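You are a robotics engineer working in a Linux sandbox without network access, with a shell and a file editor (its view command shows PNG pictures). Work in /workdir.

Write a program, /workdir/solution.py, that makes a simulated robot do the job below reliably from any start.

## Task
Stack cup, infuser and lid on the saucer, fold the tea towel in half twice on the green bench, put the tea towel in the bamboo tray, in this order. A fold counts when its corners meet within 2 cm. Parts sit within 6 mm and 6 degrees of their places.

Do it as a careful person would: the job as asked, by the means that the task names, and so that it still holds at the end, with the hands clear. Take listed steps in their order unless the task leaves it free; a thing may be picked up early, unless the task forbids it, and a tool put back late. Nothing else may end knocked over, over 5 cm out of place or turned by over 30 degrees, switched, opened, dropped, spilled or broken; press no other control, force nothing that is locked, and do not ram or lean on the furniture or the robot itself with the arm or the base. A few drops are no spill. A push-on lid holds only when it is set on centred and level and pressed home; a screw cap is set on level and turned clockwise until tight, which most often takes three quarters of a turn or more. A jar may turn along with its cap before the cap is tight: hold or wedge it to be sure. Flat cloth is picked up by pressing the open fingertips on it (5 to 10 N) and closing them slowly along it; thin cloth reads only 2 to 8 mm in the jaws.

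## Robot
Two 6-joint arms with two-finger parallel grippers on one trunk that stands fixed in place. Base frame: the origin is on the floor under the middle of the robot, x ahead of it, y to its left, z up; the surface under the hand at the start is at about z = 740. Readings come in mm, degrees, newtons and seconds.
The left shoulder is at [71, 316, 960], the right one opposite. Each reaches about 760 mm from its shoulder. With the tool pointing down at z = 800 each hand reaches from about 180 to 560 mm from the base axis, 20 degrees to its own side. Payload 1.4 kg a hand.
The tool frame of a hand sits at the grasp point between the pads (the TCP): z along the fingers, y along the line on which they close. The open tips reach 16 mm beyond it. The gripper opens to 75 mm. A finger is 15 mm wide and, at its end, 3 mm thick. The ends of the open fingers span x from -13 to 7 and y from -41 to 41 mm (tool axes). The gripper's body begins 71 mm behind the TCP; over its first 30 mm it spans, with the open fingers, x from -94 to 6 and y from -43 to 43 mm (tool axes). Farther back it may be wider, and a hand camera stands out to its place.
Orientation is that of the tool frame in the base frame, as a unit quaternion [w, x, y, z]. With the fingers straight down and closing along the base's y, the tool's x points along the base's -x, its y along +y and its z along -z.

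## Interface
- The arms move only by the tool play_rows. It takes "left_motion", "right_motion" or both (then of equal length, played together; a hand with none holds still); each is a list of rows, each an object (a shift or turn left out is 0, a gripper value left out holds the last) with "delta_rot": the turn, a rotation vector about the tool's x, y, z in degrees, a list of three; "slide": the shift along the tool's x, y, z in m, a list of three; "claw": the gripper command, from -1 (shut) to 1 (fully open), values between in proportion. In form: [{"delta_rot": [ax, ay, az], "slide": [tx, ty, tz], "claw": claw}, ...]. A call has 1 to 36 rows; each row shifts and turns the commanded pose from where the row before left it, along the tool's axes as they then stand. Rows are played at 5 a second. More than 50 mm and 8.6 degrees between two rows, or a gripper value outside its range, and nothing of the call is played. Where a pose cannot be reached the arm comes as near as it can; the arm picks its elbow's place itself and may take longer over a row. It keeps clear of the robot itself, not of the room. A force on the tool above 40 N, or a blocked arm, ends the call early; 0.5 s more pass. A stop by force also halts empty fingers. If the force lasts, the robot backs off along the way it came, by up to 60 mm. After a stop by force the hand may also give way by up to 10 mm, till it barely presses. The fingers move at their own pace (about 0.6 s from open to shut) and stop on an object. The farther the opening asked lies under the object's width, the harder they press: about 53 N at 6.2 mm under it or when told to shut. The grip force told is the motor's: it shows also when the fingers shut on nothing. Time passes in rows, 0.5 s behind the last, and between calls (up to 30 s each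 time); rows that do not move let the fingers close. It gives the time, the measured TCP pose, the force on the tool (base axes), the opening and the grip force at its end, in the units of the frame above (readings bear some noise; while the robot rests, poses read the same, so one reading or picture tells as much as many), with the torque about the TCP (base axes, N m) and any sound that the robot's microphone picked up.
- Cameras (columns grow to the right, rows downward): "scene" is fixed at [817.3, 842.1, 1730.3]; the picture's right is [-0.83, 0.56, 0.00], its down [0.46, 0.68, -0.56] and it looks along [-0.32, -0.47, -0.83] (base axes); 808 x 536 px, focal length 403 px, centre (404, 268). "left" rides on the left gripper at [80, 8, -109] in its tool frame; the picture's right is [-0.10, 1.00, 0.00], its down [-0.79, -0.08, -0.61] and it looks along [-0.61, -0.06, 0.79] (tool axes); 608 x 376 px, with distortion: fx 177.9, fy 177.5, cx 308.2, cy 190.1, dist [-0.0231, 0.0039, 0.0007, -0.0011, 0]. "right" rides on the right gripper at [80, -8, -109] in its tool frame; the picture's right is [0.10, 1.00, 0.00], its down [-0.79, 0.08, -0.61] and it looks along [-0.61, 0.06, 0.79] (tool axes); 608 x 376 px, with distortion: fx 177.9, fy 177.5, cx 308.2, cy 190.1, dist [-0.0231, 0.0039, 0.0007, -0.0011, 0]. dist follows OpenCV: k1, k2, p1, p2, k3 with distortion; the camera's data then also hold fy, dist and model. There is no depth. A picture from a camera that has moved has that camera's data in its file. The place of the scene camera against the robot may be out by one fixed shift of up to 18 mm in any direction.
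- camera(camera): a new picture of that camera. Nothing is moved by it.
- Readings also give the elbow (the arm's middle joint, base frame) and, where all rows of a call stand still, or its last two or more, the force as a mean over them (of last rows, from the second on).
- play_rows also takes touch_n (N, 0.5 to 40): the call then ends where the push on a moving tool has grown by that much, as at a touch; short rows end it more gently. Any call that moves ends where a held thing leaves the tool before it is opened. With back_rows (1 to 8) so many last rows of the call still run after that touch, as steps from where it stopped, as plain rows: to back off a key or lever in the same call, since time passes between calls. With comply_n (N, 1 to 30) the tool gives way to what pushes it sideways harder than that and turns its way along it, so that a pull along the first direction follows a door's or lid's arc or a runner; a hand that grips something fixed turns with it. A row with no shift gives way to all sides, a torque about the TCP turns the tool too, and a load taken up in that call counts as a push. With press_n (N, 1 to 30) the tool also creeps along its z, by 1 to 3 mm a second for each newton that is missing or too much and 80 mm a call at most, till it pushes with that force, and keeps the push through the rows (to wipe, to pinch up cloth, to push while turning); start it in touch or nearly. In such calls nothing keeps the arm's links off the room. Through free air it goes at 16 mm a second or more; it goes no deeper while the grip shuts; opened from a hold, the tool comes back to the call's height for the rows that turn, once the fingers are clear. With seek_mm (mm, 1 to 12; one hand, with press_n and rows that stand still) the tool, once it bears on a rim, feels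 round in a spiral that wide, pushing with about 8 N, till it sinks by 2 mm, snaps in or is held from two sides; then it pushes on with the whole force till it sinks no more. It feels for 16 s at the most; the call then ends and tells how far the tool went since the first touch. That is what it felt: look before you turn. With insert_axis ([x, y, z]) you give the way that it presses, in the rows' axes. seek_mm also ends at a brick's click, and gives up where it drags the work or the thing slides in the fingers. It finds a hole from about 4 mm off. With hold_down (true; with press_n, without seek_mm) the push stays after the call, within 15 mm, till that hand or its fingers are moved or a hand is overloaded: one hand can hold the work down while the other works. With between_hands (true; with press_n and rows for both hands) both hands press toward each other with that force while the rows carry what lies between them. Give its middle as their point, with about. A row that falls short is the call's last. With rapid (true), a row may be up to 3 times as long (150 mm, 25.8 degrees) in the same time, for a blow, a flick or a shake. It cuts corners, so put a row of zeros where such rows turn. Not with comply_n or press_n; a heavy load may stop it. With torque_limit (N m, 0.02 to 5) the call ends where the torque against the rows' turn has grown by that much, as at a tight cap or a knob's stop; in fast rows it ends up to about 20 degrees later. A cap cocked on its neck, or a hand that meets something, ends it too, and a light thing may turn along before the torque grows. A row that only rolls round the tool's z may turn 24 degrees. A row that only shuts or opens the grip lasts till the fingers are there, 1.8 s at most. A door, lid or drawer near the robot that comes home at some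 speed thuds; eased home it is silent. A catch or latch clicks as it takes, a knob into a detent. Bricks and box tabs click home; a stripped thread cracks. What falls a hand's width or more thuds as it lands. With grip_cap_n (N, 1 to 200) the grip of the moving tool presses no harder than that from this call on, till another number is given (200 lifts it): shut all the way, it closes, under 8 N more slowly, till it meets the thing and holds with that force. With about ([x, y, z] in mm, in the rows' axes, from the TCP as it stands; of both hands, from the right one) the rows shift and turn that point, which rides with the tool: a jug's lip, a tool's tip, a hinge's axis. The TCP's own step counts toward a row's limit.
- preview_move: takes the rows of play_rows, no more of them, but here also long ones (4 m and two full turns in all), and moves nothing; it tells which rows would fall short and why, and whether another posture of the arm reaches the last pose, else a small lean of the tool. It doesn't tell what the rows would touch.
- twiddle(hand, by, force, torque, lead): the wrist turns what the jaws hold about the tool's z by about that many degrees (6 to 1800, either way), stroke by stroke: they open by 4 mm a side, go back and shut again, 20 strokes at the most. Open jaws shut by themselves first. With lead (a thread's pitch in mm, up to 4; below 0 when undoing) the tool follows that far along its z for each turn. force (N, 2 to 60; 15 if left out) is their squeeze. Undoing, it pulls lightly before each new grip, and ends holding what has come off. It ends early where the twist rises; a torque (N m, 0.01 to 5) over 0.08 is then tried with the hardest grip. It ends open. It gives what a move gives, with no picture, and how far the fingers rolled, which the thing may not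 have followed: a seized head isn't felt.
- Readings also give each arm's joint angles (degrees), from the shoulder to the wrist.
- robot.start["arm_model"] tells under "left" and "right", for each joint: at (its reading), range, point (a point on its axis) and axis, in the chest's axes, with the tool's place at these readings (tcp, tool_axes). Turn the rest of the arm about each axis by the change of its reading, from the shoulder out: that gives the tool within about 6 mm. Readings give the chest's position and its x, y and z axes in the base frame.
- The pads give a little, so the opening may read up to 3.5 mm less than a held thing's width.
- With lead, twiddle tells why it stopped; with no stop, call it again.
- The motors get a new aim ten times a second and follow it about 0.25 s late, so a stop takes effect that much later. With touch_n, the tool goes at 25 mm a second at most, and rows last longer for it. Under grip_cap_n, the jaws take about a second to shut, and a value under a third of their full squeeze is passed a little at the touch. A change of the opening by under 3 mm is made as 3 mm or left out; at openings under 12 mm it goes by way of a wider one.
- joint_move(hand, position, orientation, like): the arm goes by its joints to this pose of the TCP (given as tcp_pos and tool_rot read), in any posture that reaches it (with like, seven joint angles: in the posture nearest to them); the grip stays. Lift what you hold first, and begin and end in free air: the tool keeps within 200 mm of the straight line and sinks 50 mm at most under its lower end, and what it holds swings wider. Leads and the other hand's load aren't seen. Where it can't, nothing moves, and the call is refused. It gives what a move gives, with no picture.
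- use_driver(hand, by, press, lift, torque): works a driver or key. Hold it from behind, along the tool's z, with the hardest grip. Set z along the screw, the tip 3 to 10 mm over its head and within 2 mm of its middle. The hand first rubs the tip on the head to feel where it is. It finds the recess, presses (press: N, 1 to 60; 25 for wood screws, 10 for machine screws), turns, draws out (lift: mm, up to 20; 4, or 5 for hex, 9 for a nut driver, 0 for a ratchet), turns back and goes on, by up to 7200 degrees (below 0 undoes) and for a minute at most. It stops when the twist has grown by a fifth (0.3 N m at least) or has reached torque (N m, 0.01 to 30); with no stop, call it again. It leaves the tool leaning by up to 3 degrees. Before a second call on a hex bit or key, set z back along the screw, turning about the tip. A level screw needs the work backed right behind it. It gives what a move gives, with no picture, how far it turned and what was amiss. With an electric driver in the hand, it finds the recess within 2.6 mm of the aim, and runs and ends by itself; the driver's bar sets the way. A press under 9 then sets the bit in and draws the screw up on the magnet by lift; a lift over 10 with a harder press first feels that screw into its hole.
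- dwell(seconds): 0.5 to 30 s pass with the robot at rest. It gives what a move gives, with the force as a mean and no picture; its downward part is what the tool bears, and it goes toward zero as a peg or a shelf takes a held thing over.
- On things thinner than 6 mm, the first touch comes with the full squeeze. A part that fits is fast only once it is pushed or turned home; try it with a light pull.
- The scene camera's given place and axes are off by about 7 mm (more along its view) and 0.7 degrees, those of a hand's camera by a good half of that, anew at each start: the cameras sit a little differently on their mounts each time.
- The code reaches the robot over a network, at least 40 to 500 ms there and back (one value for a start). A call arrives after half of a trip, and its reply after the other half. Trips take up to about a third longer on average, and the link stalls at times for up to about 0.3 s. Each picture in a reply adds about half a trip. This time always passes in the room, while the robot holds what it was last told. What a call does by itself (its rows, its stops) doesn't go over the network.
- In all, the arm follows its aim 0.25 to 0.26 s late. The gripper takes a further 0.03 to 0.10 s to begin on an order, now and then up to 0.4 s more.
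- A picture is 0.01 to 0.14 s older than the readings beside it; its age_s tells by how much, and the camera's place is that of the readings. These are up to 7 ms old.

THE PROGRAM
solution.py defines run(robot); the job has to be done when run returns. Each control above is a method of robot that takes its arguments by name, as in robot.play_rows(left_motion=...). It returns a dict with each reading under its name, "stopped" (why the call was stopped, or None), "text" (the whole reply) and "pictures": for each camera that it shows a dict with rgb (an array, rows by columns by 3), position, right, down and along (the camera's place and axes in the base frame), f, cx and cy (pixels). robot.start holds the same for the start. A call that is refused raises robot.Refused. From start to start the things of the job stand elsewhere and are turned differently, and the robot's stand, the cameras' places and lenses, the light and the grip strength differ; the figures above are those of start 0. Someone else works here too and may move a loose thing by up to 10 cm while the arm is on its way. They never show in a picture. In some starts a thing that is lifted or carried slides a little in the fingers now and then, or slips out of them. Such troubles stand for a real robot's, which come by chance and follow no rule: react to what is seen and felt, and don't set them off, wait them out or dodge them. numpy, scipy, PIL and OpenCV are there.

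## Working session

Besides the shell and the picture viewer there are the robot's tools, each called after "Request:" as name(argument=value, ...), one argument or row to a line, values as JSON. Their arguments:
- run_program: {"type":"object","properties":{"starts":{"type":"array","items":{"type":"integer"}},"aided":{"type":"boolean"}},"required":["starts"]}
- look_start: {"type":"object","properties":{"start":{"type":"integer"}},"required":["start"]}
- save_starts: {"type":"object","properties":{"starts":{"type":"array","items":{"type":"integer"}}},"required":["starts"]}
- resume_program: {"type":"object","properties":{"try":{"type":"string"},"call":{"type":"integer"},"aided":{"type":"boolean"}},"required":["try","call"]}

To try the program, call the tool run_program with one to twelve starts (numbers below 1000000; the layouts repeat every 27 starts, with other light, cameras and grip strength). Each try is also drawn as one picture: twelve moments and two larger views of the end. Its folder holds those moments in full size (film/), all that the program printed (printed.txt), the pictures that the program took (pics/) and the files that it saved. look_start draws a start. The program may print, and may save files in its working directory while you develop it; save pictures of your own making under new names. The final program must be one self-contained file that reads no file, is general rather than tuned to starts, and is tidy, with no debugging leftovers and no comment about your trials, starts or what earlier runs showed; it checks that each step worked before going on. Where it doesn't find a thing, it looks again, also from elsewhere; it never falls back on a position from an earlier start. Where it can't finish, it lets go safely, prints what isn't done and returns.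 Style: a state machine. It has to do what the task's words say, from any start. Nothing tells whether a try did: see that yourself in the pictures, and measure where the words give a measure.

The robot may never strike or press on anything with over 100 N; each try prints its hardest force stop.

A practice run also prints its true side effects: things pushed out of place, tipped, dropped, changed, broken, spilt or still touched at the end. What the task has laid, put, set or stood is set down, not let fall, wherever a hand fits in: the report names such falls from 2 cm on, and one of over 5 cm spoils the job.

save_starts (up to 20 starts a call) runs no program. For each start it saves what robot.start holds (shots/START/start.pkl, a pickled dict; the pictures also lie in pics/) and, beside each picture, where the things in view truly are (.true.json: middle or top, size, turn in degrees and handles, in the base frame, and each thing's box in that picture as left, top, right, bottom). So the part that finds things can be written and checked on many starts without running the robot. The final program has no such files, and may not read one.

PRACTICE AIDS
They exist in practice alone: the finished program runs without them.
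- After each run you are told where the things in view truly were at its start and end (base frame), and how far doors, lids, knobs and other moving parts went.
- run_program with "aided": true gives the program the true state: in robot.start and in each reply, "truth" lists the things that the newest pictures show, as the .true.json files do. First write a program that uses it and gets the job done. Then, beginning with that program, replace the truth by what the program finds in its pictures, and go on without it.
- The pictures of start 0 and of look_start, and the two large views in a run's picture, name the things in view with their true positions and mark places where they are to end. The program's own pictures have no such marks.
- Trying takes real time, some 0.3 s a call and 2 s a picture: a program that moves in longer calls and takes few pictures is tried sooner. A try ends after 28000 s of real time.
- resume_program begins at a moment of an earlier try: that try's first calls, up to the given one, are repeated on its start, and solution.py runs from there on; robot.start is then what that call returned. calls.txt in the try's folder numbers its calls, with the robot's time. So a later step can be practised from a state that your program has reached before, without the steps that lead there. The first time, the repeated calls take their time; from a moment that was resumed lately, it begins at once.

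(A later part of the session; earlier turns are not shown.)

```bash
cd /workdir; cat dev/x11.py; cat dev/queue.txt; cat dev/cloth.py dev/full.py; cat /tmp/n.sh
```

```text
from xr import *
note=hooks.note
def cam(*c):
    for k in c: hooks.CTX['rec'].camera(camera=k)
def closeup(b,f,pt,tag,yaw=-45,h=70):
    p=on_tips(at(pt,0)+45*towards(yaw+180)*0,h,pointing_down(yaw,0));p=p.shifted(-55*towards(yaw))
    b.travel({'right':p},f.blocks(),74);note('!'+tag);cam('right')
def tug(b,f,d=50,h=5,F=12,run=45,lift=8,floor=5,op=40):
    hand='right';k=np.argmax(f.towel.corners@[1,1,0]);c=f.towel.corners[k];out=towards(f.tray.yaw+35)
    core.BITE_HEIGHT=h
    R=f.touching(hand,c,heading(out)-90,0).R
    bp=lambda inner,w:f.bite_pose(inner,out,R,w).shifted(floor*UP)
    b.travel({hand:bp(c-d*out,d+14).shifted(75*UP)},f.blocks(),d+14)
    c=f.towel.fit(f.look(hand),'cloth',10.0,4.0).corners[k];inner=c-d*out;note('closed corner',c,f.towel.corners[k])
    pr=f.press({hand:bp(inner,d+14).shifted(2*UP)},F)
    for _ in range(5):
        widths=np.linspace(b.opening(hand),0,1+max(2,int(b.opening(hand)/4)))
        poses=[bp(inner,max(w,6)) for w in widths]
        if not b.play({hand:list(map(row,poses,poses[1:],widths[1:]))+[{}]*2},**pr): break
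    note('!BIT2',b.opening(hand));cam('right')
    p=b.pose(hand);b.move({hand:[p.shifted(lift*UP)]},speed=40);p=b.pose(hand)
    for n in (1,2,3):
        b.move({hand:[p.shifted(n*run/3*out)]},speed=50);note('!tug',tips(b.pose(hand)),b.opening(hand))
    b.grip([hand],op,8.0);last=b.pose(hand)
    b.move({hand:[last.shifted(-50*last.R[:,2]),last.shifted(120*UP)]},speed=120);note('!END2');cam('right')
def go(b,f,st,tg={},**over):
    for k,v in over.items(): assert hasattr(core,k),k;setattr(core,k,v)
    for s in st.split():
        if s=='tug': tug(b,f,**tg)
        elif s=='cu':
            C,_=hooks.truth_corners(hooks.CTX['rec']);closeup(b,f,C.mean(0),'cu',-70)
        else: getattr(f,s)()
        if s=='survey': hooks.note('!FOUND',f.folds,f.towel)
def run(robot): launch(robot,globals())
def nip(b,f,k,out,d=50,h=5,F=12,side=90):
    hand='right';c=f.towel.corners[k] if isinstance(k,int) else f.towel.point(*k);core.BITE_HEIGHT=h
    R=f.touching(hand,c,heading(out)+side,0).R
    bp=lambda inner,w:f.bite_pose(inner,out,R,w)
    b.travel({hand:bp(c-d*out,d+14).shifted(75*UP)},f.blocks(),d+14)
    o=f.towel.fit(f.look(hand),'cloth',5.0,4.0);c=o.corners[k] if isinstance(k,int) else o.point(*k);inner=c-d*out;note('corner',c)
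    pr=f.press({hand:bp(inner,d+14).shifted(2*UP)},F)
    for _ in range(5):
        widths=np.linspace(b.opening(hand),0,1+max(2,int(b.opening(hand)/4)))
        poses=[bp(inner,max(w,6)) for w in widths]
        if not b.play({hand:list(map(row,poses,poses[1:],widths[1:]))+[{}]*2},**pr): break
    note('!BIT2',b.opening(hand));cam('right');f.nip=(inner,R,out)
def tow(b,f,h0=265,h3=350,a0=170,a3=170,H=48,L=160,goal=(88,-60),speed=110,peeks=3,op=36,fall=170):
    hand='right';inner,R,out=f.nip
    P3=f.tray.middle+[*goal,0];P=[inner,inner+a0*towards(h0),P3-a3*towards(h3),P3]
    t=np.linspace(0,1,61)[:,None];C=(1-t)**3*P[0]+3*t*(1-t)**2*P[1]+3*t*t*(1-t)*P[2]+t**3*P[3]
    s=np.r_[0,np.cumsum(norm(np.diff(C,axis=0)))];rear=inner-L*out;path=[]
    for i,c in enumerate(C):
        u=unit(c-rear);rear=c-L*u
        if i%5==0:
            sp=rot_z(wrap(heading(u)-heading(out)));z=np.interp(s[i],[0,100,s[-1]-fall,s[-1]-60,s[-1]],[14,H,H,min(H,50),16])
            path.append(f.reaching(hand,c,z,sp@R,np.cross(UP,u)))
    note('model heading',heading(u),s[-1])
    n=len(path)//peeks
    for i in range(peeks):
        st=b.move({hand:path[i*n:(i+1)*n if i<peeks-1 else None]},speed=speed);note('!tow',tips(b.pose(hand)),b.opening(hand),st);cam('left')
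    b.grip([hand],op,8.0);last=b.pose(hand)
    b.step({hand:-50*last.R[:,2]});b.step({hand:110*UP});note('!END2');cam('right')
def go2(b,f,k=0,a=-125,n={},t={},sv=0):
    if sv: f.tray=None;f.folds=2;b.withdraw();f.survey()
    nip(b,f,k,towards(f.towel.yaw+a),**n);tow(b,f,**t)
    b.travel({'right':on_tips(f.tray.middle+[-40,0,0],200,pointing_down(0))},f.blocks(),74);note('!cu');cam('right')
def shear(b,f,pl=(-.25,.4),d=10,F=3,a=180,floor=0,hand='right',lean=8,W=70):
    way=towards(f.towel.yaw+a);P=f.towel.point(*pl)
    R=turn(-lean*np.cross(UP,way))@f.touching(hand,P,heading(way)-90,0).R
    side=np.sign(R[:,1]@way);pose=on_tips(P,floor+4,R).shifted(W/2*side*R[:,1])
    b.travel({hand:pose.shifted(40*UP)},f.blocks(),W)
    pr=f.press({hand:pose},F);tip=lambda:b.pose(hand).apply([0,-side*b.opening(hand)/2,TIP]);t0=tip();note('!down',t0-P)
    b.grip([hand],W-2*d,5.,**pr);note('!sheared',tip()-t0,b.opening(hand));cam('right')
    b.step({hand:40*UP},80);note('!SHEARED');cam('right')
def go3(b,f,sh,st='',**over):
    for k,v in over.items(): assert hasattr(core,k),k;setattr(core,k,v)
    for a in sh: shear(b,f,**a)
    if st: go(b,f,st)
def soft(b,f,d=68,h=4,F=14,W1=30,lift=7,lean=None,cap=None,a=None,W0=75):
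    hand='right';out=f.diagonal if a is None else towards(f.towel.yaw+a);core.BITE_HEIGHT=h;core.BITE=d
    inner=f.towel.corners[1]-d*out;R=f.touching(hand,inner+d*out,heading(out)+90,0).R
    bp=lambda w:f.bite_pose(inner,out,R,w)
    b.travel({hand:bp(W0).shifted(60*UP)},f.blocks(),W0)
    c=f.towel.fit(f.look(hand),'cloth',5.0,4.0).corners[1];inner=c-d*out
    r=hooks.CTX['rec'];cam('scene');C,_=hooks.truth_corners(r);note('lengths',(C-inner)@out)
    pr=f.press({hand:bp(W0).shifted(2*UP)},F);note('moment',np.array(b.state['right_moment'])@np.cross(UP,out),b.state['right_wrist_force']);cam('right')
    for _ in range(5):
        widths=np.linspace(b.opening(hand),W1,1+max(2,int((b.opening(hand)-W1)/4)));poses=[bp(w) for w in widths]
        if not b.play({hand:list(map(row,poses,poses[1:],widths[1:]))+[{}]*2},**pr): break
    side=np.sign(R[:,1]@out);tip=lambda s:b.pose(hand).apply([0,s*side*b.opening(hand)/2,TIP])-inner
    note('!arch',b.opening(hand),tip(-1),tip(1),np.array(b.state['right_moment'])@np.cross(UP,out));cam('right')
    p=b.pose(hand);g=p.shifted(lift*UP) if lean is None else on_tips(tips(p),tips(p)[2]-BENCH_Z+lift,turn(lean*np.cross(UP,out))@R)
    b.move({hand:[g]},speed=40);b.settle({hand:g},1.5,2);note('!lifted',tip(-1),tip(1))
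    b.grip([hand],0,6.,**({'grip_cap_n':cap} if cap else {}));note('!BITTEN',b.opening(hand));cam('right')
    f.grasps={hand:on_tips(inner,0,R)}
def go4(b,f,s={},st='put_in_tray',**over):
    for k,v in over.items(): assert hasattr(core,k),k;setattr(core,k,v)
    soft(b,f,**s);go(b,f,st);cam('right')
import sys;sys.path.insert(0,'/workdir/dev')
from core import *
import core,hooks,traceback
from rec import Rec
def run(robot):
    r=Rec(robot);hooks.CTX.update(rec=r,peek=['scene']);job=Job(r);b=r.body=job.body;s=job.stacker
    hooks.CTX['objects']=[job.body,job.stacker,job.folder]
    try:
        from tutil import shot,true_foot,NAMES
        import os;T=shot(int(os.getcwd().split('start')[-1])%27)[1]
        for n,k in NAMES.items(): s.where[getattr(core,k)]=upright(b.calibration.bench.apply(true_foot(T,n)-T['green bench']['top']))
        s.handle=T['infuser cup']['yaw'];s.stacked=4;job.undone.pop(0)
        job.look_out(*LOOKOUTS[1]);job.run(job.find_towel)
    except Exception: traceback.print_exc(file=sys.stdout)
    r.save()
import sys;sys.path.insert(0,'/workdir/dev')
from core import *
import core,hooks,traceback
from rec import Rec
def run(robot):
    r=Rec(robot);hooks.CTX.update(rec=r,peek=['scene'] if robot.start.get('truth') else None);job=Job(r);r.body=job.body
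    hooks.CTX['objects']=[job.body,job.stacker,job.folder]
    try: job.run(job.find_parts)
    except Exception: traceback.print_exc(file=sys.stdout)
    r.save()
cd /workdir; date; for d in $(ls -d runs/* | tail -${1:-1}); do echo $d; head -1 $d/printed.txt | cut -c1-250; grep -E "hang|station|ledge|easing|FOUND|corner|PINCHED|BITTEN|open|END" $d/notes.txt | cut -c1-190; done
```

```bash
cd /workdir; for d in runs/131_* runs/129_* runs/106_*; do echo $d $(stat -c '%w' $d | cut -c12-19) $(stat -c '%y' $d/notes.txt | cut -c12-19) $(stat -c '%w' $d/notes.txt | cut -c12-19) $(stat -c '%y' $d/printed.txt | cut -c12-19) $(wc -l < $d/calls.txt) $(ls $d/pics | grep -c png); done; cat dev/hooks.py; cat dev/rec.py; cat dev/xr.py
```

```text
runs/131_start17 22:52:16 23:00:14 22:52:23 23:00:07 145 66
runs/131_start31 22:52:17 23:00:43 22:52:24 23:00:38 170 70
runs/131_start34 22:52:16 23:01:14 22:52:24 23:01:07 162 69
runs/131_start45 22:52:16 22:59:26 22:52:22 22:59:20 141 63
runs/129_start18 22:31:12 22:46:04 22:31:23 22:46:21 222 91
runs/129_start23 22:31:13 22:38:55 22:31:22 22:38:55 134 51
runs/129_start4 22:31:12 22:39:12 22:31:22 22:39:17 212 74
runs/129_start7 22:31:12 22:39:23 22:31:22 22:39:23 158 71
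runs/106_start17 19:43:54 20:01:23 19:43:56 20:01:23 229 86
runs/106_start8 19:43:55 20:01:44 19:43:56 20:01:44 261 97
"""Development only: notes and truth."""
import numpy as np
CTX={}
def truth_corners(r):
    t=g=None
    for p in r.pics[::-1][:3]:
        T=p.get('truth')
        if not T: continue
        T={a['name']:a for a in (T['things'] if isinstance(T,dict) else T)}
        t=t or T.get('tea towel');g=g or T.get('green bench')
    if g: CTX['top']=np.array(g['top'],float)
    if t and 'top' in CTX: return r.body.calibration.bench.apply(np.array(t['own_corners'])-CTX['top']),t
    return None,None
def I(a): return str(np.round(np.asarray(a,float)).astype(int).tolist()).replace(' ','')
def fmt(a):
    if isinstance(a,(float,np.floating)): return f'{a:.2f}'
    if hasattr(a,'corners'): return f'{I(a.middle[:2])} yaw {a.yaw:.1f} d{I(a.depths)} w{I(a.widths)}'
    if isinstance(a,(np.ndarray,list,tuple)):
        try: return str(np.round(np.asarray(a,float),1).tolist()).replace(' ','')
        except Exception: return str(a)
    return str(a)
def state(r,o=None):
    C,t=truth_corners(r)
    if C is None: return ''
    n=np.linalg.norm;gap=max(n(a-b) for a in C for b in C)
    if gap<120: s=f'GAP {gap:.1f} {I((C-C.mean(0)))} at {I(C.mean(0))}'
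    elif n(C[0]-C[3])<120:
        e=C[2]-C[3]+C[1]-C[0];a=np.arctan2(e[1],e[0]);R=np.array([[np.cos(a),-np.sin(a),0],[np.sin(a),np.cos(a),0],[0,0,1]])
        s=f'HALF {I((C[0]-C[3])@R)} {I((C[1]-C[2])@R)} yaw {np.degrees(a):.1f} at {I(C[[3,2]])}'
    elif o is not None: s=f'err {I((o.corners-C)[:,:2])}'
    else: s=I(C)
    return f" || {s} top {t['top_z']}"
def pack(o):
    f=lambda k:('part',k.name) if hasattr(k,'seat') else k
    return {k:({f(a):b for a,b in v.items()} if isinstance(v,dict) else v) for k,v in vars(o).items() if k not in('body','stacker','folder','robot')}
def note(*a):
    r=CTX.get('rec');tag=str(a[0])
    if r is not None: r.tag=tag.lstrip('!')
    if r is not None and 'objects' in CTX:
        import copy;b,*rest=CTX['objects']
        r.states[len(r.log)]=copy.deepcopy((b.calibration.x,b.calibration.P,b.chroma,[pack(o) for o in rest]),{id(p):p for p in CTX.get('keep',())})
    if CTX.get('quiet'): return
    if r is None: return print(*map(fmt,a))
    line=' '.join([f"[{len(r.log)} {r.last['t']:.0f}]",*map(fmt,a)])
    if tag[0]=='!' and CTX.get('peek'):
        for c in CTX['peek']: r.camera(camera=c)
        line+=state(r)
    elif tag in('towel','PINCHED'): line+=state(r,a[-1])
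    open('notes.txt','a').write(line+'\n')
    if tag.isupper(): print(line if tag!='PINCHED' else ' '.join(line.split()[:5]))
"""Recorder proxy for experiments."""
import pickle,time,numpy as np
class Rec:
    def __init__(s,robot):
        s.r=robot;s.start=robot.start;s.Refused=robot.Refused;s.log=[];s.pics=[];s.last=robot.start;s.tag='';s.truth=robot.start.get('truth');s.t0=time.time();s.body=None;s.states={}
    def __getattr__(s,name):
        f=getattr(s.r,name)
        def g(**k):
            r=f(**k)
            if 'truth' in r: s.truth=r['truth']
            if 't' in r: s.last=r
            s.log.append((name,k,{a:b for a,b in r.items() if a!='pictures'},s.tag))
            if name=='camera':
                c=k['camera'];p=dict(r['pictures'][c]);p.update(cam=c,tag=s.tag,call=len(s.log),truth=r.get('truth'),state={a:b for a,b in s.last.items() if a not in('pictures','truth')})
                if s.body is not None: p['x']=s.body.calibration.x.copy();p['P']=s.body.calibration.P.copy();p['chroma']=dict(s.body.chroma)
                s.pics.append(p)
            return r
        return g
    def things(s):
        t=s.truth;t=t['things'] if isinstance(t,dict) and 'things' in t else t
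        return {x['name']:x for x in t}
    def show(s,tag,*hands):
        r=s.last;o=f"[{len(s.log)}] {tag} t={r['t']} real={time.time()-s.t0:.0f}"
        for h in hands: o+=f" | {h[0]} {s.body.pose(h).p.round(1)} F={r[h+'_wrist_force']} w={r[h+'_width']} g={r[h+'_grasp_force']}"
        print(o,r['stopped'] or '')
    def save(s): pickle.dump(s.states,open('states.pkl','wb'));pickle.dump({'log':s.log,'pics':s.pics,'start':s.start},open('data.pkl','wb'))
"""Resume experiments: queue.txt lines = dict(run=..., call=..., do='function', ...)"""
import sys,pickle,glob;sys.path.insert(0,'/workdir/dev')
from core import *
import core,hooks,traceback
from rec import Rec
from hooks import I
def variant():
    import fcntl
    with open('/workdir/dev/queue.txt','r+') as f:
        fcntl.flock(f,fcntl.LOCK_EX);L=f.read().split('\n');f.seek(0);f.truncate();f.write('\n'.join(L[1:]))
    print('VARIANT',L[0]);return eval(L[0])
def restore(robot,run,call,at_=None):
    S=pickle.load(open(f'/workdir/runs/{run}/states.pkl','rb'));x,P,chroma,objs=S[max(k for k in S if k<=(at_ or call))]
    r=Rec(robot);b=r.body=Body.__new__(Body);b.robot=r;b.state=robot.start;b.chroma=chroma;r.log=[None]*call
    b.calibration=Calibration([0,0]);b.calibration.x=x;b.calibration.P=P
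    s=Stacker(b);f=Folder(b,s);parts={('part',p.name):p for p in STACK}
    for o,a in zip((s,f),objs): vars(o).update({k:({parts.get(i,i):j for i,j in v.items()} if isinstance(v,dict) else v) for k,v in a.items()})
    hooks.CTX.update(rec=r,peek=['scene'],objects=[b,s,f]);return r,b,s,f
def peek(tag,*cams):
    r=hooks.CTX['rec'];r.tag=tag
    for c in cams+('scene',): r.camera(camera=c)
    C,t=hooks.truth_corners(r);peek.t=t;return C
def launch(robot,table):
    v=variant();r,b,s,f=restore(robot,v.pop('run'),v.pop('call'),v.pop('at',None))
    try: table[v.pop('do')](b,f,**v)
    except Exception: traceback.print_exc(file=sys.stdout)
    r.save()
```

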